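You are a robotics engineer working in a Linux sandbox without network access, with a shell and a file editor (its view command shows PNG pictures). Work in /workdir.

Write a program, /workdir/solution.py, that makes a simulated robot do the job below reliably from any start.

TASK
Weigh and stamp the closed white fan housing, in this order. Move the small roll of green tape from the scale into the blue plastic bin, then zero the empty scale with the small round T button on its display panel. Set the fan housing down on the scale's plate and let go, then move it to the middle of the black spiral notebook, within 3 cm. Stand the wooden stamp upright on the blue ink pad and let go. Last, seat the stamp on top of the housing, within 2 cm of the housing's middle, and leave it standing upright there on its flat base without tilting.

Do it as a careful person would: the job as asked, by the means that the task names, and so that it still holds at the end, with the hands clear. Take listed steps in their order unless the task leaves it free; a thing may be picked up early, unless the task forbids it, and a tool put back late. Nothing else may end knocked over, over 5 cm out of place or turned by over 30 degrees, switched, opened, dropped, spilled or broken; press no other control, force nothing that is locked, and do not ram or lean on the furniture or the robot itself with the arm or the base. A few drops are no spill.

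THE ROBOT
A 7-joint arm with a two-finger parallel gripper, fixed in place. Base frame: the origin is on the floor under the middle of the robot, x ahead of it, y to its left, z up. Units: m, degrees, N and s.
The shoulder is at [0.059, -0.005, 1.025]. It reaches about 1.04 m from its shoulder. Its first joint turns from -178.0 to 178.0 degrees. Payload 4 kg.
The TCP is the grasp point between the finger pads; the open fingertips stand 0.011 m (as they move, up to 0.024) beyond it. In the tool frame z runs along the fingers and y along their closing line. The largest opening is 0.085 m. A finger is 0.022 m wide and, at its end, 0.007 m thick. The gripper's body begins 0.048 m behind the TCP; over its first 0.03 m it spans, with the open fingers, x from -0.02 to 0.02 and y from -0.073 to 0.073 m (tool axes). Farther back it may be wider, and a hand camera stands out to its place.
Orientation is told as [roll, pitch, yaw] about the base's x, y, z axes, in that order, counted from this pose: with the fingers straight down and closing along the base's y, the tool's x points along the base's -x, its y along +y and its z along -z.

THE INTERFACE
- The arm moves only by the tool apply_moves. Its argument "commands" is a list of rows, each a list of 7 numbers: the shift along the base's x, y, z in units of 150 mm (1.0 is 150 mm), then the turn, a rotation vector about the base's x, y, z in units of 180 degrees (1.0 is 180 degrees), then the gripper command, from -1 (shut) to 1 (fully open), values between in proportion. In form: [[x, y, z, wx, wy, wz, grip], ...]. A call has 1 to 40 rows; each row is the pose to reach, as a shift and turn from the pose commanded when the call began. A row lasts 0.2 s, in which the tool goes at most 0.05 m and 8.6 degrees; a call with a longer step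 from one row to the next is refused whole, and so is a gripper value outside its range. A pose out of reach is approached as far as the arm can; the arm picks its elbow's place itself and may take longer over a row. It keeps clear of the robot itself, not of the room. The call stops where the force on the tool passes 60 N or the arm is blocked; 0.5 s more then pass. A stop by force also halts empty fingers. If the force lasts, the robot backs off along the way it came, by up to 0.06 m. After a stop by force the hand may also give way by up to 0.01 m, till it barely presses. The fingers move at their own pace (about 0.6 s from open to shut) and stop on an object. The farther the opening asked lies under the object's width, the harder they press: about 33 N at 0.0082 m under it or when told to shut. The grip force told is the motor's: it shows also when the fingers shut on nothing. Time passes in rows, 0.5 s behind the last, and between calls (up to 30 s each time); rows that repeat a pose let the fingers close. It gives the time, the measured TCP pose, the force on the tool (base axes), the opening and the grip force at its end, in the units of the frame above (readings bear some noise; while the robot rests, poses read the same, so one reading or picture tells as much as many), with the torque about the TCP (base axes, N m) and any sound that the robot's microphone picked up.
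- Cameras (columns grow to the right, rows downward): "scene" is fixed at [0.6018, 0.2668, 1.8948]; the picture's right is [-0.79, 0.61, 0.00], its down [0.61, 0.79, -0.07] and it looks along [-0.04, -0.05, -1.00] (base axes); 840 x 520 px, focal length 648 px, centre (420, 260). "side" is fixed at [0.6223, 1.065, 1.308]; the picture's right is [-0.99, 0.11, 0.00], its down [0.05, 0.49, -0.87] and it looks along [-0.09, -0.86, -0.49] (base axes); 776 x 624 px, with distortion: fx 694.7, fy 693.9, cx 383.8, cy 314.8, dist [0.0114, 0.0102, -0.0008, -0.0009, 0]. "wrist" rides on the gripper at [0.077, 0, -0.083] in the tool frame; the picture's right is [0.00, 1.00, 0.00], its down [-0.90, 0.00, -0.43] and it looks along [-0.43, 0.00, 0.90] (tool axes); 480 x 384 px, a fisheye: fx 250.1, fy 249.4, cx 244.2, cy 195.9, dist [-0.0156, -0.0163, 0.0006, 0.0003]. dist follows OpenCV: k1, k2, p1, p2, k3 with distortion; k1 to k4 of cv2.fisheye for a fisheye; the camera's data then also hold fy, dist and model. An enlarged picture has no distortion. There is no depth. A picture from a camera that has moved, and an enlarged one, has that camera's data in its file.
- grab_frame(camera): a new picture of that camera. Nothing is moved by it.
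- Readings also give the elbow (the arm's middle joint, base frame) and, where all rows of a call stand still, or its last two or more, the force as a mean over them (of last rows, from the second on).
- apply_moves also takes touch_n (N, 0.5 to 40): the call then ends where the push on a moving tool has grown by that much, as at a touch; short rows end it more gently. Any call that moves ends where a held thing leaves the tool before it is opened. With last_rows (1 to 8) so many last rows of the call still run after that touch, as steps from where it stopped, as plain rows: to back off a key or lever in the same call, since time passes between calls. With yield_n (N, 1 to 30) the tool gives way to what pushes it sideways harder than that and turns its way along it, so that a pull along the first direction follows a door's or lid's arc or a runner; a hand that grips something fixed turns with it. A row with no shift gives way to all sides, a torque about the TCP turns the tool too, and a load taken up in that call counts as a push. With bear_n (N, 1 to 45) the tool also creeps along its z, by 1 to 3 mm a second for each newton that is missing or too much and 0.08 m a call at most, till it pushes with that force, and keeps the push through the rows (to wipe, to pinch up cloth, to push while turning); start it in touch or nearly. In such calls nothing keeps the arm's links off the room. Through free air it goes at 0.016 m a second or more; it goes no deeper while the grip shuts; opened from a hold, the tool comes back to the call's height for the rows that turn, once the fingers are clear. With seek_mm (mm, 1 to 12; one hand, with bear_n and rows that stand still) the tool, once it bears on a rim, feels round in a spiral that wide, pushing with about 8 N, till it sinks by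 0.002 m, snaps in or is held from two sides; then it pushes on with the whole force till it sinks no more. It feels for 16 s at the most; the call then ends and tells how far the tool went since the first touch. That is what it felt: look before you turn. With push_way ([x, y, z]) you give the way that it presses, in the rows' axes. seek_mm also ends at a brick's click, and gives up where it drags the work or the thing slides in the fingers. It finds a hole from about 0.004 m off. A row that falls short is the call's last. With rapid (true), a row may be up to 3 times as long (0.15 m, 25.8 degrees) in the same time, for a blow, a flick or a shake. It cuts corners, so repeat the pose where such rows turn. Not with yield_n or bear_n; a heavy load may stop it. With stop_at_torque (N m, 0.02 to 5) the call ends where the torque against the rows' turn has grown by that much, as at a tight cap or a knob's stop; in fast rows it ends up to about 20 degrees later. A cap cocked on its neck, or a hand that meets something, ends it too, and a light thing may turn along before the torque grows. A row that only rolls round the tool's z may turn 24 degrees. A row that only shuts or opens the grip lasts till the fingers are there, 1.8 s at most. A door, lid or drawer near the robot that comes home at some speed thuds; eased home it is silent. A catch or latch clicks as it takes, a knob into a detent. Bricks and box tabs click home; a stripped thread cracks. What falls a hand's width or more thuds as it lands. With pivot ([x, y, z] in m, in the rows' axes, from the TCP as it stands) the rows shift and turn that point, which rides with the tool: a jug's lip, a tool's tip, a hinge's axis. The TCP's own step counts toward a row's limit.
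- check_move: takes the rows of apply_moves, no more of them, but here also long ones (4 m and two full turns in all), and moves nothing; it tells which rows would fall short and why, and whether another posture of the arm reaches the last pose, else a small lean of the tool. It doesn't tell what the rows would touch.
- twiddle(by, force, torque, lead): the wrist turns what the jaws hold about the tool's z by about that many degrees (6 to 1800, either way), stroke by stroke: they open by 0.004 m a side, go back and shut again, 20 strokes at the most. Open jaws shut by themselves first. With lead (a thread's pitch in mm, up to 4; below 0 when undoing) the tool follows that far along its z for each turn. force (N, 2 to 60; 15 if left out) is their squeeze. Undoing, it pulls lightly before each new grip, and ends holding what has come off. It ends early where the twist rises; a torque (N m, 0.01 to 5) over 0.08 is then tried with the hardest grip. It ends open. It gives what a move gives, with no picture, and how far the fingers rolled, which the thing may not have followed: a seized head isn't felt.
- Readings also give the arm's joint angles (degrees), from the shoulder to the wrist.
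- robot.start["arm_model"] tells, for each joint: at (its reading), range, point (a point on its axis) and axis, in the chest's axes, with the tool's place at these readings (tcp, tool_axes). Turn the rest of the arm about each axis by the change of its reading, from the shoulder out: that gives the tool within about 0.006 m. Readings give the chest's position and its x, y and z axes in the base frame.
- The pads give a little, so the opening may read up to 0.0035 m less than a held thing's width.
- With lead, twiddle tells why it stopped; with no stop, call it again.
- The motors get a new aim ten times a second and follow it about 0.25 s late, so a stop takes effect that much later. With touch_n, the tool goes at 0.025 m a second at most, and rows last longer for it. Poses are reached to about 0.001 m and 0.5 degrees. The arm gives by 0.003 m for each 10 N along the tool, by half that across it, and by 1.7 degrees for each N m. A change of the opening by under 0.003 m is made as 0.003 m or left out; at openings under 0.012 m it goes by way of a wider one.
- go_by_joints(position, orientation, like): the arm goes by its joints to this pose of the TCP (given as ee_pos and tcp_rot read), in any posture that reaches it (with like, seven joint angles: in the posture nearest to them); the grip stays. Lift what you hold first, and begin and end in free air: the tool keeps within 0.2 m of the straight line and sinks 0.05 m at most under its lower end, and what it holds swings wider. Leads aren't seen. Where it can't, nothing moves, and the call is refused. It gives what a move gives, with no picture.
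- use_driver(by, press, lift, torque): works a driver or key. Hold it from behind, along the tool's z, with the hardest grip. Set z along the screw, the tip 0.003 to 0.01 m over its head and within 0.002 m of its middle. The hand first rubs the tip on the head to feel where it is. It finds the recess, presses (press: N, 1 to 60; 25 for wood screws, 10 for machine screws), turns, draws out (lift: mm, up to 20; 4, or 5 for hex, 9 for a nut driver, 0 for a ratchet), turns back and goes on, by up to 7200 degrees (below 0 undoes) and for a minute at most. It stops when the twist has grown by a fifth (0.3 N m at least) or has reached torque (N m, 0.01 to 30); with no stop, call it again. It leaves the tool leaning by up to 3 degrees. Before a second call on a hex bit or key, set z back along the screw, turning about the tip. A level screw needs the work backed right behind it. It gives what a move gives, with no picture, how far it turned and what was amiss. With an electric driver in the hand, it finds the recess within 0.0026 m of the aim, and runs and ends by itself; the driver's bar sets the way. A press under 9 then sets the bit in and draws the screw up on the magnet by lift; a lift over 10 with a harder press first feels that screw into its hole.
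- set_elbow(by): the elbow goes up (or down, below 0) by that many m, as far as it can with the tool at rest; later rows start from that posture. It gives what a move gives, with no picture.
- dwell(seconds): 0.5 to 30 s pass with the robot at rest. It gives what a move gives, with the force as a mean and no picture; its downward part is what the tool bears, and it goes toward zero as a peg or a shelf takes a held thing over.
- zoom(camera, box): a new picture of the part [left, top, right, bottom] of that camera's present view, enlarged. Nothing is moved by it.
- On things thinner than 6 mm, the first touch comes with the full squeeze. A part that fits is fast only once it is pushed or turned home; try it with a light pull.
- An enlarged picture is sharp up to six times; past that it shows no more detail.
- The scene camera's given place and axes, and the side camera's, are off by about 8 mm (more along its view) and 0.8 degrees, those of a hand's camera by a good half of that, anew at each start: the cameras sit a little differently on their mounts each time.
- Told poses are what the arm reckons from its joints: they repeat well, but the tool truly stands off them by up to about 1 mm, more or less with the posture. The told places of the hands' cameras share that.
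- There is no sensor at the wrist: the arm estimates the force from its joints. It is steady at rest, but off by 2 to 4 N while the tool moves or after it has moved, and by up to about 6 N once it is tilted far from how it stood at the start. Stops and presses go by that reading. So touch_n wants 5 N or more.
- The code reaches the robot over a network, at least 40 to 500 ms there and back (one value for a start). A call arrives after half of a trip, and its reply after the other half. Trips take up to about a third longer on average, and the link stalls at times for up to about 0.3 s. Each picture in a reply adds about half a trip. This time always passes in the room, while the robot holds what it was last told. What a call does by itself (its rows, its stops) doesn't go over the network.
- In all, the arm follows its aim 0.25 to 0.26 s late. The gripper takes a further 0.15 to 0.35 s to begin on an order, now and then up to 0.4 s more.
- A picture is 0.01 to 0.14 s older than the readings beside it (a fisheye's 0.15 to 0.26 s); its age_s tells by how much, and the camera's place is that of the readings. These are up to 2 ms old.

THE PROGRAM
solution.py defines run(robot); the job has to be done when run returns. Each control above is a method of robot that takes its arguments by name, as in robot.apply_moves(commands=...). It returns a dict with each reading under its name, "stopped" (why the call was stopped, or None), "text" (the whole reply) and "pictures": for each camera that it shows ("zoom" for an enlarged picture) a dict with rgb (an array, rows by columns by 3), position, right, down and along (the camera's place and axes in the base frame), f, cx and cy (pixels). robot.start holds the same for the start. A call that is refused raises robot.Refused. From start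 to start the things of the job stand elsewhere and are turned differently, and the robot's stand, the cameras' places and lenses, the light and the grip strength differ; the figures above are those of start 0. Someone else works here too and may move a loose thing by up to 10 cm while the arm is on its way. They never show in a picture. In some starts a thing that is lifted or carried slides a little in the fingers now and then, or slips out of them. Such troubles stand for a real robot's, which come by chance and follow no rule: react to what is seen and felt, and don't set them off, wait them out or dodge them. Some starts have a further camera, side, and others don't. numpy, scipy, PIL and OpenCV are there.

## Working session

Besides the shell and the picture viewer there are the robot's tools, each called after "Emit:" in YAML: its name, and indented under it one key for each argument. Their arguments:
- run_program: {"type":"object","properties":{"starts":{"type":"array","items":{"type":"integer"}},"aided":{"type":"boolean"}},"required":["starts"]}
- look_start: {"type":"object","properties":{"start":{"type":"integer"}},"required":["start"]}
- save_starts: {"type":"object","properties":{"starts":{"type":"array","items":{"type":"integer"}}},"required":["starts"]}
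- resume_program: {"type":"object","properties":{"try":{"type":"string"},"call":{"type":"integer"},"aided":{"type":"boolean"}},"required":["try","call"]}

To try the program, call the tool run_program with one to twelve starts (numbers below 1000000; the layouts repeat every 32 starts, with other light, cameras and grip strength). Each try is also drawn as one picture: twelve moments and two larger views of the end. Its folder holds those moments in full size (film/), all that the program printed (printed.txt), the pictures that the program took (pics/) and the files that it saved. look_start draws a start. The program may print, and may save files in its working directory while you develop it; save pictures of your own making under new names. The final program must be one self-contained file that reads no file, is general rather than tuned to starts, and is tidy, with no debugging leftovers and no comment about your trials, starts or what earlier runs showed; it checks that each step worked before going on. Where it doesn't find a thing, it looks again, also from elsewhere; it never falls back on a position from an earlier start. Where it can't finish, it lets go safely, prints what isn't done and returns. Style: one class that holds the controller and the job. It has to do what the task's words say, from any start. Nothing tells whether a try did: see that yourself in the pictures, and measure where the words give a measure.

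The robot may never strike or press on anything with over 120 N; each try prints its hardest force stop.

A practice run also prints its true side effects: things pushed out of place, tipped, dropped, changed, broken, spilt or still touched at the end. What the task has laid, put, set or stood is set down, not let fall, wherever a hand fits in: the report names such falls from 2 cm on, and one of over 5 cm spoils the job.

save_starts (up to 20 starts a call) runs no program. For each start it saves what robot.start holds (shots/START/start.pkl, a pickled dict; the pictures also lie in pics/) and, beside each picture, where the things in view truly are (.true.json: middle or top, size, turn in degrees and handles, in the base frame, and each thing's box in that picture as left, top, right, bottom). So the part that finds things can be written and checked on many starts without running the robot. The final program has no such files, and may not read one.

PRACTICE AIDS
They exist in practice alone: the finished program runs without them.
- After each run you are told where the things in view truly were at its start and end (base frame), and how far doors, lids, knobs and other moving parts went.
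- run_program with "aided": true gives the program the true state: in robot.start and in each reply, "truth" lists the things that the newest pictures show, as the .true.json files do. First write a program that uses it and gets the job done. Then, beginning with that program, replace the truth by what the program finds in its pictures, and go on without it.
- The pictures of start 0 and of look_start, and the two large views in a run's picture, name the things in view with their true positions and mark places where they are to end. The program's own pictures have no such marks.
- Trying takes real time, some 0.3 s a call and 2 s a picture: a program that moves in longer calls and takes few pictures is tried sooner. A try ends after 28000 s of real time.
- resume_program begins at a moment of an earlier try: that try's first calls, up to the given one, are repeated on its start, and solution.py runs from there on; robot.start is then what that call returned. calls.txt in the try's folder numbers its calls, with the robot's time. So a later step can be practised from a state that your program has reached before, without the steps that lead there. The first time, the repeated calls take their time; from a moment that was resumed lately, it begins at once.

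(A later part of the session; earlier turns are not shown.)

Emit:
run_program:
  starts: [13,14,16,17,18,19,20,21,22]
  aided: true

```text
start 13: the program ran to its end; ended at 234 s after 116 calls; force stops 0; side effects: none; picture: runs/010_start13/film.png
truly, at the start (base frame, m): insulating tape middle [0.494, 0.564, 0.787], turned -45.0 degrees; parts bin middle [0.386, 0.751, 0.793], turned 42.0 degrees; bench scale tare button middle [0.459, 0.452, 0.779], slid to -0.0 (shut 0.0, open 0.002); closed fan housing middle [0.207, 0.645, 0.773], turned -45.0 degrees; bench scale pan top [0.494, 0.564, 0.778], turned -45.0 degrees; log book middle [0.014, 0.595, 0.766], turned -57.0 degrees; rubber stamp middle [0.313, 0.651, 0.798], turned -45.0 degrees; ink pad top [0.273, 0.36, 0.774], turned 36.0 degrees; ink pad middle [0.252, 0.389, 0.768], turned 36.0 degrees
truly, at the end (base frame, m): insulating tape middle [0.395, 0.737, 0.773], turned -92.0 degrees; parts bin middle [0.386, 0.751, 0.793], turned 42.0 degrees; bench scale tare button middle [0.459, 0.452, 0.779], slid to -0.0 (shut 0.0, open 0.002); closed fan housing middle [0.016, 0.593, 0.786], turned -132.0 degrees; bench scale pan top [0.494, 0.564, 0.778], turned -45.0 degrees; log book middle [0.014, 0.595, 0.766], turned -57.0 degrees; rubber stamp middle [0.014, 0.586, 0.837], turned -133.0 degrees; ink pad top [0.273, 0.36, 0.774], turned 36.0 degrees; fan wheel middle [-0.027, 0.538, 0.785], turned to 1.0 degrees (shut 0.0, open 360.0); ink pad middle [0.252, 0.389, 0.768], turned 36.0 degrees; battery lead middle [0.007, 0.943, 0.762]
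truly, parts that move: bench scale tare button slides from 0 (shut) to 2 (open) mm: -0 at the start, -0 to 2 on the way, -0 at the end; packing carton left flap turns from 0 (shut) to 130 (open) degrees: 100 at the start, 100 to 100 on the way, 100 at the end; fan wheel turns from 0 (shut) to 360 (open) degrees: 0 at the start, 0 to 1 on the way, 1 at the end; packing carton front flap turns from 0 (shut) to 130 (open) degrees: 105 at the start, 105 to 105 on the way, 105 at the end; main switch turns from 0 (shut) to 90 (open) degrees: 0 at the start, 0 to 0 on the way, 0 at the end; packing carton back flap turns from 0 (shut) to 130 (open) degrees: 95 at the start, 95 to 95 on the way, 95 at the end; run button slides from 0 (shut) to 4 (open) mm: -0 at the start, -0 to -0 on the way, -0 at the end; speed dial turns from -50 (shut) to 50 (open) degrees: 0 at the start, 0 to 0 on the way, 0 at the end
The job is done.

start 14: the program ran to its end; ended at 274 s after 120 calls; force stops 0; side effects: none; picture: runs/010_start14/film.png
truly, at the start (base frame, m): insulating tape middle [0.529, 0.529, 0.787], turned -45.0 degrees; parts bin middle [0.309, 0.647, 0.793], turned 73.0 degrees; bench scale tare button middle [0.494, 0.416, 0.779], slid to -0.0 (shut 0.0, open 0.002); closed fan housing middle [0.129, 0.799, 0.773], turned -45.0 degrees; bench scale pan top [0.529, 0.529, 0.778], turned -45.0 degrees; log book middle [0.03, 0.62, 0.766], turned -123.0 degrees; rubber stamp middle [0.229, 0.376, 0.798], turned -45.0 degrees; ink pad top [0.345, 0.25, 0.774], turned 60.0 degrees; ink pad middle [0.313, 0.268, 0.768], turned 60.0 degrees; bench scale middle [0.516, 0.516, 0.769], turned -45.0 degrees
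truly, at the end (base frame, m): insulating tape middle [0.326, 0.642, 0.773], turned -42.0 degrees; parts bin middle [0.309, 0.647, 0.793], turned 73.0 degrees; bench scale tare button middle [0.494, 0.416, 0.779], slid to -0.0 (shut 0.0, open 0.002); closed fan housing middle [0.03, 0.62, 0.786], turned -33.0 degrees; bench scale pan top [0.529, 0.529, 0.778], turned -45.0 degrees; log book middle [0.03, 0.62, 0.766], turned -123.0 degrees; rubber stamp middle [0.037, 0.62, 0.837], turned -33.0 degrees; ink pad top [0.345, 0.25, 0.774], turned 60.0 degrees; fan wheel middle [0.091, 0.587, 0.785], turned to 1.2 degrees (shut 0.0, open 360.0); battery lead middle [0.043, 0.908, 0.762]; green-ringed battery plug middle [0.105, 0.922, 0.762], turned -8.0 degrees; lot card middle [-0.212, 0.849, 0.761], turned -45.0 degrees; battery lead middle [-0.032, 0.961, 0.762]
truly, parts that move: bench scale tare button slides from 0 (shut) to 2 (open) mm: -0 at the start, -0 to 2 on the way, -0 at the end; speed dial turns from -50 (shut) to 50 (open) degrees: 0 at the start, 0 to 0 on the way, 0 at the end; packing carton left flap turns from 0 (shut) to 130 (open) degrees: 100 at the start, 100 to 100 on the way, 100 at the end; emergency stop slides from 0 (shut) to 5 (open) mm: 0 at the start, 0 to 0 on the way, 0 at the end; reset button slides from 0 (shut) to 4 (open) mm: -0 at the start, -0 to -0 on the way, -0 at the end; stop button slides from 0 (shut) to 4 (open) mm: -0 at the start, -0 to -0 on the way, -0 at the end; start button slides from 0 (shut) to 4 (open) mm: -0 at the start, -0 to -0 on the way, -0 at the end; fan wheel turns from 0 (shut) to 360 (open) degrees: 0 at the start, 0 to 1.2 on the way, 1.2 at the end
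The job is done.

start 16: the program ran to its end; ended at 246 s after 117 calls; force stops 0; side effects: none; picture: runs/010_start16/film.png
truly, at the start (base frame, m): insulating tape middle [0.748, 0.0, 0.787], turned -90.0 degrees; parts bin middle [0.65, 0.233, 0.793], turned 173.0 degrees; bench scale tare button middle [0.644, -0.055, 0.779], slid to -0.0 (shut 0.0, open 0.002); closed fan housing middle [0.675, 0.464, 0.773], turned -90.0 degrees; bench scale pan top [0.748, 0.0, 0.778], turned -90.0 degrees; log book middle [0.46, 0.555, 0.766], turned -10.0 degrees; rubber stamp middle [0.517, 0.234, 0.798], turned -90.0 degrees; ink pad top [0.456, -0.069, 0.774], turned -25.0 degrees; ink pad middle [0.472, -0.036, 0.768], turned -25.0 degrees; bench scale middle [0.73, 0.0, 0.769], turned -90.0 degrees
truly, at the end (base frame, m): insulating tape middle [0.651, 0.223, 0.773], turned -85.0 degrees; parts bin middle [0.65, 0.233, 0.793], turned 173.0 degrees; bench scale tare button middle [0.644, -0.055, 0.779], slid to -0.0 (shut 0.0, open 0.002); closed fan housing middle [0.462, 0.555, 0.786], turned -100.0 degrees; bench scale pan top [0.748, 0.0, 0.778], turned -90.0 degrees; log book middle [0.46, 0.555, 0.766], turned -10.0 degrees; rubber stamp middle [0.466, 0.549, 0.837], turned -100.0 degrees; ink pad top [0.456, -0.069, 0.774], turned -25.0 degrees; fan wheel middle [0.455, 0.486, 0.785], turned to 0.7 degrees (shut 0.0, open 360.0); lot card middle [0.45, 0.75, 0.761], turned -90.0 degrees; battery lead middle [0.672, 0.612, 0.762]; battery lead middle [0.657, 0.703, 0.762]; white-ringed battery plug middle [0.677, 0.68, 0.762], turned 20.0 degrees; green-ringed battery plug middle [0.727, 0.578, 0.762], turned -53.0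 degrees; battery lead middle [0.661, 0.799, 0.762]; green-ringed battery middle [0.785, 0.63, 0.769], turned -177.0 degrees
truly, parts that move: bench scale tare button slides from 0 (shut) to 2 (open) mm: -0 at the start, -0 to 2 on the way, -0 at the end; packing carton left flap turns from 0 (shut) to 130 (open) degrees: 100 at the start, 100 to 100 on the way, 100 at the end; speed dial turns from -50 (shut) to 50 (open) degrees: 0 at the start, 0 to 0 on the way, 0 at the end; emergency stop slides from 0 (shut) to 5 (open) mm: 0 at the start, 0 to 0 on the way, 0 at the end; stop button slides from 0 (shut) to 4 (open) mm: -0 at the start, -0 to -0 on the way, -0 at the end; start button slides from 0 (shut) to 4 (open) mm: -0 at the start, -0 to -0 on the way, -0 at the end; main switch turns from 0 (shut) to 90 (open) degrees: 0 at the start, 0 to 0 on the way, 0 at the end; packing carton front flap turns from 0 (shut) to 130 (open) degrees: 105 at the start, 105 to 105 on the way, 105 at the end
The job is done.

start 17: the program ran to its end; ended at 642 s after 254 calls; force stops 0; side effects: none; picture: runs/010_start17/film.png
truly, at the start (base frame, m): insulating tape middle [0.748, 0.0, 0.787], turned -90.0 degrees; parts bin middle [0.669, 0.216, 0.793], turned -114.0 degrees; bench scale tare button middle [0.644, -0.055, 0.779], slid to -0.0 (shut 0.0, open 0.002); closed fan housing middle [0.711, 0.418, 0.773], turned -90.0 degrees; bench scale pan top [0.748, 0.0, 0.778], turned -90.0 degrees; log book middle [0.421, 0.483, 0.766], turned 20.0 degrees; rubber stamp middle [0.356, 0.038, 0.798], turned -90.0 degrees; ink pad top [0.441, -0.03, 0.774], turned 178.0 degrees; ink pad middle [0.44, -0.066, 0.768], turned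 178.0 degrees; fan wheel middle [0.716, 0.349, 0.772], turned to -0.0 degrees (shut 0.0, open 360.0)
truly, at the end (base frame, m): insulating tape middle [0.677, 0.213, 0.773], turned -31.0 degrees; parts bin middle [0.669, 0.216, 0.793], turned -114.0 degrees; bench scale tare button middle [0.644, -0.055, 0.779], slid to -0.0 (shut 0.0, open 0.002); closed fan housing middle [0.44, 0.466, 0.786], turned -69.0 degrees; bench scale pan top [0.748, 0.0, 0.778], turned -90.0 degrees; log book middle [0.421, 0.483, 0.766], turned 20.0 degrees; rubber stamp middle [0.356, 0.038, 0.798], turned -90.0 degrees; ink pad top [0.441, -0.03, 0.774], turned 178.0 degrees; fan wheel middle [0.47, 0.403, 0.785], turned to 7.5 degrees (shut 0.0, open 360.0); battery lead middle [0.672, 0.612, 0.762]; lot card middle [0.45, 0.75, 0.761], turned -90.0 degrees; green-ringed battery plug middle [0.727, 0.578, 0.762], turned -53.0 degrees; white-ringed battery plug middle [0.677, 0.68, 0.762], turned 20.0 degrees; battery lead middle [0.657, 0.702, 0.762]; green-ringed battery middle [0.785, 0.63, 0.769], turned -177.0 degrees; battery lead middle [0.661, 0.799, 0.762]
truly, parts that move: bench scale tare button slides from 0 (shut) to 2 (open) mm: -0 at the start, -0 to 2 on the way, -0 at the end; fan wheel turns from 0 (shut) to 360 (open) degrees: -0 at the start, -0 to 8.8 on the way, 7.5 at the end; speed dial turns from -50 (shut) to 50 (open) degrees: 0 at the start, 0 to 0 on the way, 0 at the end; reset button slides from 0 (shut) to 4 (open) mm: -0 at the start, -0 to -0 on the way, -0 at the end; packing carton left flap turns from 0 (shut) to 130 (open) degrees: 100 at the start, 100 to 100 on the way, 100 at the end; emergency stop slides from 0 (shut) to 5 (open) mm: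 0 at the start, 0 to 0 on the way, 0 at the end; stop button slides from 0 (shut) to 4 (open) mm: -0 at the start, -0 to -0 on the way, -0 at the end; start button slides from 0 (shut) to 4 (open) mm: -0 at the start, -0 to -0 on the way, -0 at the end
The housing slipped out of the fingers.
Stopped: the notebook was not found. Not done: move the housing to the notebook; stand the stamp on the ink pad; seat the stamp on the housing.

start 18: the program ran to its end; ended at 260 s after 116 calls; force stops 0; side effects: none; picture: runs/010_start18/film.png
truly, at the start (base frame, m): insulating tape middle [0.493, 0.494, 0.787], turned -45.0 degrees; parts bin middle [0.471, 0.716, 0.793], turned -39.0 degrees; bench scale tare button middle [0.459, 0.381, 0.779], slid to -0.0 (shut 0.0, open 0.002); closed fan housing middle [0.179, 0.809, 0.773], turned -45.0 degrees; bench scale pan top [0.493, 0.494, 0.778], turned -45.0 degrees; log book middle [0.002, 0.528, 0.766], turned 34.0 degrees; rubber stamp middle [0.254, 0.458, 0.798], turned -45.0 degrees; ink pad top [0.171, 0.328, 0.774], turned -82.0 degrees; ink pad middle [0.207, 0.333, 0.768], turned -82.0 degrees; bench scale middle [0.481, 0.481, 0.769], turned -45.0 degrees; fan wheel middle [0.232, 0.764, 0.772], turned to 0.0 degrees (shut 0.0, open 360.0)
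truly, at the end (base frame, m): insulating tape middle [0.464, 0.717, 0.773], turned -7.0 degrees; parts bin middle [0.471, 0.716, 0.793], turned -39.0 degrees; bench scale tare button middle [0.459, 0.381, 0.779], slid to -0.0 (shut 0.0, open 0.002); closed fan housing middle [0.003, 0.53, 0.786], turned -56.0 degrees; bench scale pan top [0.493, 0.494, 0.778], turned -45.0 degrees; log book middle [0.002, 0.528, 0.766], turned 34.0 degrees; rubber stamp middle [0.011, 0.527, 0.837], turned -56.0 degrees; ink pad top [0.171, 0.328, 0.774], turned -82.0 degrees; fan wheel middle [0.047, 0.475, 0.785], turned to 1.0 degrees (shut 0.0, open 360.0); ink pad middle [0.207, 0.333, 0.768], turned -82.0 degrees; battery lead middle [0.007, 0.872, 0.762]; green-ringed battery plug middle [0.069, 0.887, 0.762], turned -8.0 degrees; lot card middle [-0.248, 0.813, 0.761], turned -45.0 degrees
truly, parts that move: bench scale tare button slides from 0 (shut) to 2 (open) mm: -0 at the start, -0 to 2 on the way, -0 at the end; fan wheel turns from 0 (shut) to 360 (open) degrees: 0 at the start, 0 to 1 on the way, 1 at the end; speed dial turns from -50 (shut) to 50 (open) degrees: 0 at the start, 0 to 0 on the way, 0 at the end; emergency stop slides from 0 (shut) to 5 (open) mm: 0 at the start, 0 to 0 on the way, 0 at the end; reset button slides from 0 (shut) to 4 (open) mm: -0 at the start, -0 to -0 on the way, -0 at the end; packing carton left flap turns from 0 (shut) to 130 (open) degrees: 100 at the start, 100 to 100 on the way, 100 at the end; stop button slides from 0 (shut) to 4 (open) mm: -0 at the start, -0 to -0 on the way, -0 at the end; start button slides from 0 (shut) to 4 (open) mm: -0 at the start, -0 to -0 on the way, -0 at the end
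The job is done.

start 19: the program ran to its end; ended at 265 s after 116 calls; force stops 0; side effects: none; picture: runs/010_start19/film.png
truly, at the start (base frame, m): insulating tape middle [0.529, 0.529, 0.787], turned -45.0 degrees; parts bin middle [0.371, 0.643, 0.793], turned 40.0 degrees; bench scale tare button middle [0.494, 0.417, 0.779], slid to -0.0 (shut 0.0, open 0.002); closed fan housing middle [0.178, 0.78, 0.773], turned -45.0 degrees; bench scale pan top [0.529, 0.529, 0.778], turned -45.0 degrees; log book middle [0.018, 0.573, 0.766], turned 31.0 degrees; rubber stamp middle [0.208, 0.623, 0.798], turned -45.0 degrees; ink pad top [0.231, 0.47, 0.774], turned -105.0 degrees; ink pad middle [0.265, 0.461, 0.768], turned -105.0 degrees
truly, at the end (base frame, m): insulating tape middle [0.365, 0.651, 0.773], turned -25.0 degrees; parts bin middle [0.371, 0.643, 0.793], turned 40.0 degrees; bench scale tare button middle [0.494, 0.417, 0.779], slid to -0.0 (shut 0.0, open 0.002); closed fan housing middle [0.018, 0.576, 0.786], turned -59.0 degrees; bench scale pan top [0.529, 0.529, 0.778], turned -45.0 degrees; log book middle [0.018, 0.573, 0.766], turned 31.0 degrees; rubber stamp middle [0.024, 0.572, 0.837], turned -60.0 degrees; ink pad top [0.231, 0.47, 0.774], turned -105.0 degrees; fan wheel middle [0.058, 0.518, 0.785], turned to 1.2 degrees (shut 0.0, open 360.0); ink pad middle [0.265, 0.461, 0.768], turned -105.0 degrees; battery lead middle [0.042, 0.908, 0.762]; lot card middle [-0.212, 0.848, 0.761], turned -45.0 degrees; green-ringed battery plug middle [0.105, 0.922, 0.762], turned -8.0 degrees
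truly, parts that move: bench scale tare button slides from 0 (shut) to 2 (open) mm: -0 at the start, -0 to 2 on the way, -0 at the end; packing carton left flap turns from 0 (shut) to 130 (open) degrees: 100 at the start, 100 to 100 on the way, 100 at the end; emergency stop slides from 0 (shut) to 5 (open) mm: 0 at the start, 0 to 0 on the way, 0 at the end; reset button slides from 0 (shut) to 4 (open) mm: -0 at the start, -0 to -0 on the way, -0 at the end; speed dial turns from -50 (shut) to 50 (open) degrees: 0 at the start, 0 to 0 on the way, 0 at the end; stop button slides from 0 (shut) to 4 (open) mm: -0 at the start, -0 to -0 on the way, -0 at the end; start button slides from 0 (shut) to 4 (open) mm: -0 at the start, -0 to -0 on the way, -0 at the end; fan wheel turns from 0 (shut) to 360 (open) degrees: 0 at the start, 0 to 1.2 on the way, 1.2 at the end
The job is done.

start 20: the program ran to its end; ended at 288 s after 123 calls; force stops 0; side effects: none; picture: runs/010_start20/film.png
truly, at the start (base frame, m): insulating tape middle [0.564, 0.494, 0.787], turned -45.0 degrees; parts bin middle [0.511, 0.722, 0.793], turned 104.0 degrees; bench scale tare button middle [0.529, 0.381, 0.779], slid to -0.0 (shut 0.0, open 0.002); closed fan housing middle [0.33, 0.58, 0.773], turned -45.0 degrees; bench scale pan top [0.564, 0.494, 0.778], turned -45.0 degrees; log book middle [0.063, 0.557, 0.766], turned 133.0 degrees; rubber stamp middle [0.2, 0.49, 0.798], turned -45.0 degrees; ink pad top [0.263, 0.359, 0.774], turned -60.0 degrees
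truly, at the end (base frame, m): insulating tape middle [0.498, 0.719, 0.773], turned 68.0 degrees; parts bin middle [0.511, 0.722, 0.793], turned 104.0 degrees; bench scale tare button middle [0.529, 0.381, 0.779], slid to -0.0 (shut 0.0, open 0.002); closed fan housing middle [0.063, 0.558, 0.786], turned -137.0 degrees; bench scale pan top [0.564, 0.494, 0.778], turned -45.0 degrees; log book middle [0.063, 0.557, 0.766], turned 133.0 degrees; rubber stamp middle [0.061, 0.552, 0.837], turned -137.0 degrees; ink pad top [0.263, 0.359, 0.774], turned -60.0 degrees; fan wheel middle [0.016, 0.507, 0.785], turned to 1.1 degrees (shut 0.0, open 360.0); ink pad middle [0.294, 0.377, 0.768], turned -60.0 degrees; battery lead middle [0.078, 0.872, 0.762]; green-ringed battery plug middle [0.14, 0.887, 0.762], turned -8.0 degrees; lot card middle [-0.177, 0.813, 0.761], turned -45.0 degrees
truly, parts that move: bench scale tare button slides from 0 (shut) to 2 (open) mm: -0 at the start, -0 to 2 on the way, -0 at the end; fan wheel turns from 0 (shut) to 360 (open) degrees: 0 at the start, 0 to 1.1 on the way, 1.1 at the end; speed dial turns from -50 (shut) to 50 (open) degrees: 0 at the start, 0 to 0 on the way, 0 at the end; reset button slides from 0 (shut) to 4 (open) mm: -0 at the start, -0 to -0 on the way, -0 at the end; emergency stop slides from 0 (shut) to 5 (open) mm: 0 at the start, 0 to 0 on the way, 0 at the end; stop button slides from 0 (shut) to 4 (open) mm: -0 at the start, -0 to -0 on the way, -0 at the end; start button slides from 0 (shut) to 4 (open) mm: -0 at the start, -0 to -0 on the way, -0 at the end; packing carton left flap turns from 0 (shut) to 130 (open) degrees: 100 at the start, 100 to 100 on the way, 100 at the end
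The job is done.

start 21: the program ran to its end; ended at 211 s after 89 calls; force stops 0; side effects: none; picture: runs/010_start21/film.png
truly, at the start (base frame, m): insulating tape middle [0.698, -0.05, 0.787], turned -90.0 degrees; parts bin middle [0.53, 0.192, 0.793], turned -38.0 degrees; bench scale tare button middle [0.594, -0.105, 0.779], slid to -0.0 (shut 0.0, open 0.002); closed fan housing middle [0.677, 0.369, 0.773], turned -90.0 degrees; bench scale pan top [0.698, -0.05, 0.778], turned -90.0 degrees; log book middle [0.402, 0.471, 0.766], turned -8.0 degrees; rubber stamp middle [0.329, -0.033, 0.798], turned -90.0 degrees; ink pad top [0.352, 0.082, 0.774], turned -2.0 degrees; ink pad middle [0.353, 0.118, 0.768], turned -2.0 degrees; fan wheel middle [0.682, 0.3, 0.772], turned to 0.0 degrees (shut 0.0, open 360.0)
truly, at the end (base frame, m): insulating tape middle [0.535, 0.2, 0.773], turned -102.0 degrees; parts bin middle [0.53, 0.192, 0.793], turned -38.0 degrees; bench scale tare button middle [0.594, -0.105, 0.779], slid to -0.0 (shut 0.0, open 0.002); closed fan housing middle [0.404, 0.472, 0.786], turned -98.0 degrees; bench scale pan top [0.698, -0.05, 0.778], turned -90.0 degrees; log book middle [0.402, 0.471, 0.766], turned -8.0 degrees; rubber stamp middle [0.329, -0.033, 0.798], turned -90.0 degrees; ink pad top [0.352, 0.082, 0.774], turned -2.0 degrees; ink pad middle [0.353, 0.118, 0.768], turned -2.0 degrees
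truly, parts that move: bench scale tare button slides from 0 (shut) to 2 (open) mm: -0 at the start, -0 to 2 on the way, -0 at the end; fan wheel turns from 0 (shut) to 360 (open) degrees: 0 at the start, 0 to 0.8 on the way, 0.8 at the end; speed dial turns from -50 (shut) to 50 (open) degrees: 0 at the start, 0 to 0 on the way, 0 at the end; reset button slides from 0 (shut) to 4 (open) mm: -0 at the start, -0 to -0 on the way, -0 at the end; emergency stop slides from 0 (shut) to 5 (open) mm: 0 at the start, 0 to 0 on the way, 0 at the end; stop button slides from 0 (shut) to 4 (open) mm: -0 at the start, -0 to -0 on the way, -0 at the end; packing carton left flap turns from 0 (shut) to 130 (open) degrees: 100 at the start, 100 to 100 on the way, 100 at the end; start button slides from 0 (shut) to 4 (open) mm: -0 at the start, -0 to -0 on the way, -0 at the end
Stopped: the arm could not get through (it fell short). Not done: stand the stamp on the ink pad; seat the stamp on the housing.

start 22: the program ran to its end; ended at 272 s after 116 calls; force stops 0; side effects: none; picture: runs/010_start22/film.png
truly, at the start (base frame, m): insulating tape middle [0.564, 0.494, 0.787], turned -45.0 degrees; parts bin middle [0.343, 0.614, 0.793], turned -156.0 degrees; bench scale tare button middle [0.529, 0.381, 0.779], slid to -0.0 (shut 0.0, open 0.002); closed fan housing middle [0.14, 0.739, 0.773], turned -45.0 degrees; bench scale pan top [0.564, 0.494, 0.778], turned -45.0 degrees; log book middle [0.014, 0.597, 0.766], turned -150.0 degrees; rubber stamp middle [0.213, 0.426, 0.798], turned -45.0 degrees; ink pad top [0.396, 0.33, 0.774], turned 129.0 degrees
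truly, at the end (base frame, m): insulating tape middle [0.346, 0.606, 0.773], turned -105.0 degrees; parts bin middle [0.343, 0.614, 0.793], turned -156.0 degrees; bench scale tare button middle [0.529, 0.381, 0.779], slid to -0.0 (shut 0.0, open 0.002); closed fan housing middle [0.013, 0.596, 0.786], turned -60.0 degrees; bench scale pan top [0.564, 0.494, 0.778], turned -45.0 degrees; log book middle [0.014, 0.597, 0.766], turned -150.0 degrees; rubber stamp middle [0.021, 0.592, 0.837], turned -60.0 degrees; ink pad top [0.396, 0.33, 0.774], turned 129.0 degrees; fan wheel middle [0.053, 0.538, 0.785], turned to 0.4 degrees (shut 0.0, open 360.0); battery lead middle [0.078, 0.872, 0.762]; lot card middle [-0.177, 0.813, 0.761], turned -45.0 degrees; green-ringed battery plug middle [0.14, 0.887, 0.762], turned -8.0 degrees; white-ringed battery plug middle [0.033, 0.924, 0.762], turned 65.0 degrees; battery lead middle [0.003, 0.926, 0.762]
truly, parts that move: bench scale tare button slides from 0 (shut) to 2 (open) mm: -0 at the start, -0 to 2 on the way, -0 at the end; speed dial turns from -50 (shut) to 50 (open) degrees: 0 at the start, 0 to 0 on the way, 0 at the end; reset button slides from 0 (shut) to 4 (open) mm: -0 at the start, -0 to -0 on the way, -0 at the end; emergency stop slides from 0 (shut) to 5 (open) mm: 0 at the start, 0 to 0 on the way, 0 at the end; stop button slides from 0 (shut) to 4 (open) mm: -0 at the start, -0 to -0 on the way, -0 at the end; start button slides from 0 (shut) to 4 (open) mm: -0 at the start, -0 to -0 on the way, -0 at the end; packing carton left flap turns from 0 (shut) to 130 (open) degrees: 100 at the start, 100 to 100 on the way, 100 at the end; fan wheel turns from 0 (shut) to 360 (open) degrees: 0 at the start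, 0 to 0.5 on the way, 0.4 at the end
The job is done.
```

Emit:
run_program:
  starts: [23,24,25,27,28,29,30,31]
  aided: true

```text
start 23: the program ran to its end; ended at 276 s after 117 calls; force stops 0; side effects: none; picture: runs/011_start23/film.png
truly, at the start (base frame, m): insulating tape middle [0.698, 0.05, 0.787], turned -90.0 degrees; parts bin middle [0.731, 0.282, 0.793], turned 83.0 degrees; bench scale tare button middle [0.594, -0.005, 0.779], slid to -0.0 (shut 0.0, open 0.002); closed fan housing middle [0.611, 0.465, 0.773], turned -90.0 degrees; bench scale pan top [0.698, 0.05, 0.778], turned -90.0 degrees; log book middle [0.424, 0.58, 0.766], turned -146.0 degrees; rubber stamp middle [0.399, 0.212, 0.798], turned -90.0 degrees; ink pad top [0.413, 0.045, 0.774], turned -16.0 degrees; ink pad middle [0.423, 0.08, 0.768], turned -16.0 degrees; bench scale middle [0.68, 0.05, 0.769], turned -90.0 degrees; fan wheel middle [0.616, 0.396, 0.772], turned to 0.0 degrees (shut 0.0, open 360.0)
truly, at the end (base frame, m): insulating tape middle [0.747, 0.27, 0.773], turned -35.0 degrees; parts bin middle [0.731, 0.282, 0.793], turned 83.0 degrees; bench scale tare button middle [0.594, -0.005, 0.779], slid to -0.0 (shut 0.0, open 0.002); closed fan housing middle [0.424, 0.58, 0.786], turned -71.0 degrees; bench scale pan top [0.698, 0.05, 0.778], turned -90.0 degrees; log book middle [0.424, 0.58, 0.766], turned -146.0 degrees; rubber stamp middle [0.429, 0.576, 0.837], turned -70.0 degrees; ink pad top [0.413, 0.045, 0.774], turned -16.0 degrees; fan wheel middle [0.452, 0.517, 0.785], turned to 0.3 degrees (shut 0.0, open 360.0); battery lead middle [0.622, 0.662, 0.762]; lot card middle [0.4, 0.8, 0.761], turned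 -90.0 degrees; green-ringed battery plug middle [0.677, 0.628, 0.762], turned -53.0 degrees; battery lead middle [0.607, 0.752, 0.762]; white-ringed battery plug middle [0.628, 0.73, 0.762], turned 20.0 degrees; green-ringed battery middle [0.735, 0.68, 0.769], turned -177.0 degrees; battery lead middle [0.611, 0.849, 0.762]
truly, parts that move: bench scale tare button slides from 0 (shut) to 2 (open) mm: -0 at the start, -0 to 2 on the way, -0 at the end; fan wheel turns from 0 (shut) to 360 (open) degrees: 0 at the start, 0 to 0.8 on the way, 0.3 at the end; reset button slides from 0 (shut) to 4 (open) mm: -0 at the start, -0 to -0 on the way, -0 at the end; speed dial turns from -50 (shut) to 50 (open) degrees: 0 at the start, 0 to 0 on the way, 0 at the end; packing carton left flap turns from 0 (shut) to 130 (open) degrees: 100 at the start, 100 to 100 on the way, 100 at the end; emergency stop slides from 0 (shut) to 5 (open) mm: 0 at the start, 0 to 0 on the way, 0 at the end; stop button slides from 0 (shut) to 4 (open) mm: -0 at the start, -0 to -0 on the way, -0 at the end; start button slides from 0 (shut) to 4 (open) mm: -0 at the start, -0 to -0 on the way, -0 at the end
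The job is done.

start 24: the program ran to its end; ended at 258 s after 117 calls; force stops 0; side effects: none; picture: runs/011_start24/film.png
truly, at the start (base frame, m): insulating tape middle [0.698, 0.0, 0.787], turned -90.0 degrees; parts bin middle [0.756, 0.263, 0.793], turned -97.0 degrees; bench scale tare button middle [0.594, -0.055, 0.779], slid to -0.0 (shut 0.0, open 0.002); closed fan housing middle [0.581, 0.287, 0.773], turned -90.0 degrees; bench scale pan top [0.698, 0.0, 0.778], turned -90.0 degrees; log book middle [0.386, 0.473, 0.766], turned 148.0 degrees; rubber stamp middle [0.486, 0.287, 0.798], turned -90.0 degrees; ink pad top [0.395, -0.097, 0.774], turned 9.0 degrees
truly, at the end (base frame, m): insulating tape middle [0.738, 0.266, 0.773], turned 29.0 degrees; parts bin middle [0.756, 0.263, 0.793], turned -97.0 degrees; bench scale tare button middle [0.594, -0.055, 0.779], slid to -0.0 (shut 0.0, open 0.002); closed fan housing middle [0.385, 0.475, 0.786], turned -122.0 degrees; bench scale pan top [0.698, 0.0, 0.778], turned -90.0 degrees; log book middle [0.386, 0.473, 0.766], turned 148.0 degrees; rubber stamp middle [0.386, 0.467, 0.837], turned -122.0 degrees; ink pad top [0.395, -0.097, 0.774], turned 9.0 degrees; fan wheel middle [0.352, 0.413, 0.785], turned to 1.7 degrees (shut 0.0, open 360.0); battery lead middle [0.622, 0.612, 0.762]; lot card middle [0.4, 0.75, 0.761], turned -90.0 degrees; green-ringed battery plug middle [0.677, 0.578, 0.762], turned -53.0 degrees; white-ringed battery plug middle [0.627, 0.68, 0.762], turned 20.0 degrees; battery lead middle [0.607, 0.702, 0.762]; green-ringed battery middle [0.735, 0.63, 0.769], turned -177.0 degrees
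truly, parts that move: bench scale tare button slides from 0 (shut) to 2 (open) mm: -0 at the start, -0 to 2 on the way, -0 at the end; fan wheel turns from 0 (shut) to 360 (open) degrees: -0 at the start, -0 to 1.7 on the way, 1.7 at the end; speed dial turns from -50 (shut) to 50 (open) degrees: 0 at the start, 0 to 0 on the way, 0 at the end; reset button slides from 0 (shut) to 4 (open) mm: -0 at the start, -0 to -0 on the way, -0 at the end; emergency stop slides from 0 (shut) to 5 (open) mm: 0 at the start, 0 to 0 on the way, 0 at the end; stop button slides from 0 (shut) to 4 (open) mm: -0 at the start, -0 to -0 on the way, -0 at the end; main switch turns from 0 (shut) to 90 (open) degrees: 0 at the start, 0 to 0 on the way, 0 at the end; packing carton left flap turns from 0 (shut) to 130 (open) degrees: 100 at the start, 100 to 100 on the way, 100 at the end
The job is done.

start 25: the program ran to its end; ended at 268 s after 124 calls; force stops 0; side effects: none; picture: runs/011_start25/film.png
truly, at the start (base frame, m): insulating tape middle [0.698, 0.0, 0.787], turned -90.0 degrees; parts bin middle [0.732, 0.241, 0.793], turned 156.0 degrees; bench scale tare button middle [0.594, -0.055, 0.779], slid to -0.0 (shut 0.0, open 0.002); closed fan housing middle [0.651, 0.459, 0.773], turned -90.0 degrees; bench scale pan top [0.698, 0.0, 0.778], turned -90.0 degrees; log book middle [0.416, 0.545, 0.766], turned -45.0 degrees; rubber stamp middle [0.535, 0.352, 0.798], turned -90.0 degrees; ink pad top [0.361, 0.168, 0.774], turned -144.0 degrees; ink pad middle [0.382, 0.139, 0.768], turned -144.0 degrees
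truly, at the end (base frame, m): insulating tape middle [0.73, 0.262, 0.773], turned -115.0 degrees; parts bin middle [0.732, 0.241, 0.793], turned 156.0 degrees; bench scale tare button middle [0.594, -0.055, 0.779], slid to -0.0 (shut 0.0, open 0.002); closed fan housing middle [0.416, 0.545, 0.786], turned -135.0 degrees; bench scale pan top [0.698, 0.0, 0.778], turned -90.0 degrees; log book middle [0.416, 0.545, 0.766], turned -45.0 degrees; rubber stamp middle [0.415, 0.538, 0.837], turned -136.0 degrees; ink pad top [0.361, 0.168, 0.774], turned -144.0 degrees; fan wheel middle [0.371, 0.492, 0.785], turned to 0.4 degrees (shut 0.0, open 360.0); lot card middle [0.4, 0.75, 0.761], turned -90.0 degrees; battery lead middle [0.622, 0.612, 0.762]; battery lead middle [0.607, 0.703, 0.762]; white-ringed battery plug middle [0.627, 0.68, 0.762], turned 20.0 degrees; green-ringed battery plug middle [0.677, 0.578, 0.762], turned -53.0 degrees; green-ringed battery middle [0.735, 0.63, 0.769], turned -177.0 degrees; battery lead middle [0.611, 0.799, 0.762]
truly, parts that move: bench scale tare button slides from 0 (shut) to 2 (open) mm: -0 at the start, -0 to 2 on the way, -0 at the end; speed dial turns from -50 (shut) to 50 (open) degrees: 0 at the start, 0 to 0 on the way, 0 at the end; reset button slides from 0 (shut) to 4 (open) mm: -0 at the start, -0 to -0 on the way, -0 at the end; emergency stop slides from 0 (shut) to 5 (open) mm: 0 at the start, 0 to 0 on the way, 0 at the end; stop button slides from 0 (shut) to 4 (open) mm: -0 at the start, -0 to -0 on the way, -0 at the end; packing carton left flap turns from 0 (shut) to 130 (open) degrees: 100 at the start, 100 to 100 on the way, 100 at the end; main switch turns from 0 (shut) to 90 (open) degrees: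 0 at the start, 0 to 0 on the way, 0 at the end; start button slides from 0 (shut) to 4 (open) mm: -0 at the start, -0 to -0 on the way, -0 at the end
The job is done.

start 27: the program ran to its end; ended at 267 s after 116 calls; force stops 0; side effects: none; picture: runs/011_start27/film.png
truly, at the start (base frame, m): insulating tape middle [0.529, 0.6, 0.787], turned -45.0 degrees; parts bin middle [0.378, 0.819, 0.793], turned 172.0 degrees; bench scale tare button middle [0.494, 0.487, 0.779], slid to -0.0 (shut 0.0, open 0.002); closed fan housing middle [0.148, 0.825, 0.773], turned -45.0 degrees; bench scale pan top [0.529, 0.6, 0.778], turned -45.0 degrees; log book middle [0.069, 0.615, 0.766], turned 121.0 degrees; rubber stamp middle [0.356, 0.536, 0.798], turned -45.0 degrees; ink pad top [0.309, 0.375, 0.774], turned 172.0 degrees
truly, at the end (base frame, m): insulating tape middle [0.369, 0.823, 0.773], turned -43.0 degrees; parts bin middle [0.378, 0.819, 0.793], turned 172.0 degrees; bench scale tare button middle [0.494, 0.487, 0.779], slid to -0.0 (shut 0.0, open 0.002); closed fan housing middle [0.067, 0.617, 0.786], turned -149.0 degrees; bench scale pan top [0.529, 0.6, 0.778], turned -45.0 degrees; log book middle [0.069, 0.615, 0.766], turned 121.0 degrees; rubber stamp middle [0.063, 0.611, 0.837], turned -149.0 degrees; ink pad top [0.309, 0.375, 0.774], turned 172.0 degrees; fan wheel middle [0.01, 0.576, 0.785], turned to 1.5 degrees (shut 0.0, open 360.0); ink pad middle [0.304, 0.34, 0.768], turned 172.0 degrees; battery lead middle [0.042, 0.978, 0.762]
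truly, parts that move: bench scale tare button slides from 0 (shut) to 2 (open) mm: -0 at the start, -0 to 2 on the way, -0 at the end; emergency stop slides from 0 (shut) to 5 (open) mm: 0 at the start, 0 to 0 on the way, 0 at the end; reset button slides from 0 (shut) to 4 (open) mm: -0 at the start, -0 to -0 on the way, -0 at the end; speed dial turns from -50 (shut) to 50 (open) degrees: 0 at the start, 0 to 0 on the way, 0 at the end; stop button slides from 0 (shut) to 4 (open) mm: -0 at the start, -0 to -0 on the way, -0 at the end; start button slides from 0 (shut) to 4 (open) mm: -0 at the start, -0 to -0 on the way, -0 at the end; main switch turns from 0 (shut) to 90 (open) degrees: 0 at the start, 0 to 0 on the way, 0 at the end; packing carton left flap turns from 0 (shut) to 130 (open) degrees: 100 at the start, 100 to 100 on the way, 100 at the end
The job is done.

start 28: the program ran to its end; ended at 271 s after 121 calls; force stops 0; side effects: none; picture: runs/011_start28/film.png
truly, at the start (base frame, m): insulating tape middle [0.748, 0.0, 0.787], turned -90.0 degrees; parts bin middle [0.746, 0.202, 0.793], turned -100.0 degrees; bench scale tare button middle [0.644, -0.055, 0.779], slid to -0.0 (shut 0.0, open 0.002); closed fan housing middle [0.553, 0.344, 0.773], turned -90.0 degrees; bench scale pan top [0.748, 0.0, 0.778], turned -90.0 degrees; log book middle [0.405, 0.435, 0.766], turned -179.0 degrees; rubber stamp middle [0.432, 0.206, 0.798], turned -90.0 degrees; ink pad top [0.406, -0.047, 0.774], turned -112.0 degrees; fan wheel middle [0.558, 0.275, 0.772], turned to -0.0 degrees (shut 0.0, open 360.0)
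truly, at the end (base frame, m): insulating tape middle [0.755, 0.2, 0.773], turned 3.0 degrees; parts bin middle [0.746, 0.202, 0.793], turned -100.0 degrees; bench scale tare button middle [0.644, -0.055, 0.779], slid to -0.0 (shut 0.0, open 0.002); closed fan housing middle [0.404, 0.435, 0.786], turned -88.0 degrees; bench scale pan top [0.748, 0.0, 0.778], turned -90.0 degrees; log book middle [0.405, 0.435, 0.766], turned -179.0 degrees; rubber stamp middle [0.408, 0.43, 0.837], turned -88.0 degrees; ink pad top [0.406, -0.047, 0.774], turned -112.0 degrees; fan wheel middle [0.412, 0.366, 0.785], turned to 0.4 degrees (shut 0.0, open 360.0); lot card middle [0.45, 0.75, 0.761], turned -90.0 degrees; battery lead middle [0.672, 0.612, 0.762]; battery lead middle [0.657, 0.702, 0.762]
truly, parts that move: bench scale tare button slides from 0 (shut) to 2 (open) mm: -0 at the start, -0 to 2 on the way, -0 at the end; fan wheel turns from 0 (shut) to 360 (open) degrees: -0 at the start, -0 to 0.8 on the way, 0.4 at the end; speed dial turns from -50 (shut) to 50 (open) degrees: 0 at the start, 0 to 0 on the way, 0 at the end; emergency stop slides from 0 (shut) to 5 (open) mm: 0 at the start, 0 to 0 on the way, 0 at the end; packing carton left flap turns from 0 (shut) to 130 (open) degrees: 100 at the start, 100 to 100 on the way, 100 at the end; stop button slides from 0 (shut) to 4 (open) mm: -0 at the start, -0 to -0 on the way, -0 at the end; start button slides from 0 (shut) to 4 (open) mm: -0 at the start, -0 to -0 on the way, -0 at the end; main switch turns from 0 (shut) to 90 (open) degrees: 0 at the start, 0 to 0 on the way, 0 at the end
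The job is done.

start 29: the program ran to its end; ended at 245 s after 117 calls; force stops 0; side effects: none; picture: runs/011_start29/film.png
truly, at the start (base frame, m): insulating tape middle [0.698, 0.05, 0.787], turned -90.0 degrees; parts bin middle [0.808, 0.256, 0.793], turned -114.0 degrees; bench scale tare button middle [0.594, -0.005, 0.779], slid to -0.0 (shut 0.0, open 0.002); closed fan housing middle [0.568, 0.327, 0.773], turned -90.0 degrees; bench scale pan top [0.698, 0.05, 0.778], turned -90.0 degrees; log book middle [0.379, 0.444, 0.766], turned -7.0 degrees; rubber stamp middle [0.464, 0.241, 0.798], turned -90.0 degrees; ink pad top [0.333, 0.099, 0.774], turned -91.0 degrees; ink pad middle [0.369, 0.099, 0.768], turned -91.0 degrees
truly, at the end (base frame, m): insulating tape middle [0.789, 0.249, 0.773], turned -75.0 degrees; parts bin middle [0.808, 0.256, 0.793], turned -114.0 degrees; bench scale tare button middle [0.594, -0.005, 0.779], slid to -0.0 (shut 0.0, open 0.002); closed fan housing middle [0.381, 0.443, 0.786], turned -98.0 degrees; bench scale pan top [0.698, 0.05, 0.778], turned -90.0 degrees; log book middle [0.379, 0.444, 0.766], turned -7.0 degrees; rubber stamp middle [0.384, 0.436, 0.837], turned -98.0 degrees; ink pad top [0.333, 0.099, 0.774], turned -91.0 degrees; fan wheel middle [0.377, 0.374, 0.785], turned to 0.4 degrees (shut 0.0, open 360.0); ink pad middle [0.369, 0.099, 0.768], turned -91.0 degrees; battery lead middle [0.622, 0.662, 0.762]; green-ringed battery plug middle [0.677, 0.628, 0.762], turned -53.0 degrees; lot card middle [0.4, 0.8, 0.761], turned -90.0 degrees
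truly, parts that move: bench scale tare button slides from 0 (shut) to 2 (open) mm: -0 at the start, -0 to 2 on the way, -0 at the end; fan wheel turns from 0 (shut) to 360 (open) degrees: 0 at the start, -0.2 to 0.6 on the way, 0.4 at the end; speed dial turns from -50 (shut) to 50 (open) degrees: 0 at the start, 0 to 0 on the way, 0 at the end; reset button slides from 0 (shut) to 4 (open) mm: -0 at the start, -0 to -0 on the way, -0 at the end; emergency stop slides from 0 (shut) to 5 (open) mm: 0 at the start, 0 to 0 on the way, 0 at the end; packing carton left flap turns from 0 (shut) to 130 (open) degrees: 100 at the start, 100 to 100 on the way, 100 at the end; stop button slides from 0 (shut) to 4 (open) mm: -0 at the start, -0 to -0 on the way, -0 at the end; start button slides from 0 (shut) to 4 (open) mm: -0 at the start, -0 to -0 on the way, -0 at the end
The job is done.

start 30: the program ran to its end; ended at 261 s after 120 calls; force stops 0; side effects: none; picture: runs/011_start30/film.png
truly, at the start (base frame, m): insulating tape middle [0.564, 0.494, 0.787], turned -45.0 degrees; parts bin middle [0.331, 0.495, 0.793], turned 139.0 degrees; bench scale tare button middle [0.529, 0.381, 0.779], slid to -0.0 (shut 0.0, open 0.002); closed fan housing middle [0.225, 0.807, 0.773], turned -45.0 degrees; bench scale pan top [0.564, 0.494, 0.778], turned -45.0 degrees; log book middle [0.03, 0.576, 0.766], turned -57.0 degrees; rubber stamp middle [0.233, 0.284, 0.798], turned -45.0 degrees; ink pad top [0.378, 0.207, 0.774], turned -25.0 degrees; ink pad middle [0.394, 0.24, 0.768], turned -25.0 degrees
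truly, at the end (base frame, m): insulating tape middle [0.327, 0.489, 0.773], turned 46.0 degrees; parts bin middle [0.331, 0.495, 0.793], turned 139.0 degrees; bench scale tare button middle [0.529, 0.381, 0.779], slid to -0.0 (shut 0.0, open 0.002); closed fan housing middle [0.031, 0.575, 0.786], turned -132.0 degrees; bench scale pan top [0.564, 0.494, 0.778], turned -45.0 degrees; log book middle [0.03, 0.576, 0.766], turned -57.0 degrees; rubber stamp middle [0.03, 0.569, 0.837], turned 48.0 degrees; ink pad top [0.378, 0.207, 0.774], turned -25.0 degrees; fan wheel middle [-0.012, 0.52, 0.785], turned to 0.6 degrees (shut 0.0, open 360.0); battery lead middle [0.078, 0.872, 0.762]; lot card middle [-0.177, 0.813, 0.761], turned -45.0 degrees; battery lead middle [0.003, 0.926, 0.762]
truly, parts that move: bench scale tare button slides from 0 (shut) to 2 (open) mm: -0 at the start, -0 to 2 on the way, -0 at the end; reset button slides from 0 (shut) to 4 (open) mm: -0 at the start, -0 to -0 on the way, -0 at the end; emergency stop slides from 0 (shut) to 5 (open) mm: 0 at the start, 0 to 0 on the way, 0 at the end; packing carton left flap turns from 0 (shut) to 130 (open) degrees: 100 at the start, 100 to 100 on the way, 100 at the end; speed dial turns from -50 (shut) to 50 (open) degrees: 0 at the start, 0 to 0 on the way, 0 at the end; stop button slides from 0 (shut) to 4 (open) mm: -0 at the start, -0 to -0 on the way, -0 at the end; start button slides from 0 (shut) to 4 (open) mm: -0 at the start, -0 to -0 on the way, -0 at the end; main switch turns from 0 (shut) to 90 (open) degrees: 0 at the start, 0 to 0 on the way, 0 at the end
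The job is done.

start 31: the program ran to its end; ended at 322 s after 117 calls; force stops 0; side effects: none; picture: runs/011_start31/film.png
truly, at the start (base frame, m): insulating tape middle [0.748, 0.0, 0.787], turned -90.0 degrees; parts bin middle [0.611, 0.21, 0.793], turned 86.0 degrees; bench scale tare button middle [0.644, -0.055, 0.779], slid to -0.0 (shut 0.0, open 0.002); closed fan housing middle [0.686, 0.435, 0.773], turned -90.0 degrees; bench scale pan top [0.748, 0.0, 0.778], turned -90.0 degrees; log book middle [0.452, 0.566, 0.766], turned 85.0 degrees; rubber stamp middle [0.453, 0.197, 0.798], turned -90.0 degrees; ink pad top [0.494, -0.022, 0.774], turned 108.0 degrees; ink pad middle [0.46, -0.033, 0.768], turned 108.0 degrees
truly, at the end (base frame, m): insulating tape middle [0.628, 0.209, 0.773], turned -13.0 degrees; parts bin middle [0.611, 0.21, 0.793], turned 86.0 degrees; bench scale tare button middle [0.644, -0.055, 0.779], slid to -0.0 (shut 0.0, open 0.002); closed fan housing middle [0.452, 0.568, 0.786], turned -170.0 degrees; bench scale pan top [0.748, 0.0, 0.778], turned -90.0 degrees; log book middle [0.452, 0.566, 0.766], turned 85.0 degrees; rubber stamp middle [0.446, 0.563, 0.837], turned -170.0 degrees; ink pad top [0.494, -0.022, 0.774], turned 108.0 degrees; fan wheel middle [0.385, 0.55, 0.785], turned to 0.8 degrees (shut 0.0, open 360.0); lot card middle [0.45, 0.75, 0.761], turned -90.0 degrees; battery lead middle [0.672, 0.612, 0.762]; battery lead middle [0.657, 0.702, 0.762]; white-ringed battery plug middle [0.677, 0.68, 0.762], turned 20.0 degrees; green-ringed battery plug middle [0.727, 0.578, 0.762], turned -53.0 degrees; battery lead middle [0.661, 0.799, 0.762]; green-ringed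 battery middle [0.785, 0.63, 0.769], turned -177.0 degrees
truly, parts that move: bench scale tare button slides from 0 (shut) to 2 (open) mm: -0 at the start, -0 to 2 on the way, -0 at the end; speed dial turns from -50 (shut) to 50 (open) degrees: 0 at the start, 0 to 0 on the way, 0 at the end; reset button slides from 0 (shut) to 4 (open) mm: -0 at the start, -0 to -0 on the way, -0 at the end; packing carton left flap turns from 0 (shut) to 130 (open) degrees: 100 at the start, 100 to 100 on the way, 100 at the end; emergency stop slides from 0 (shut) to 5 (open) mm: 0 at the start, 0 to 0 on the way, 0 at the end; stop button slides from 0 (shut) to 4 (open) mm: -0 at the start, -0 to -0 on the way, -0 at the end; start button slides from 0 (shut) to 4 (open) mm: -0 at the start, -0 to -0 on the way, -0 at the end; fan wheel turns from 0 (shut) to 360 (open) degrees: 0 at the start, 0 to 0.8 on the way, 0.8 at the end
The job is done.
```

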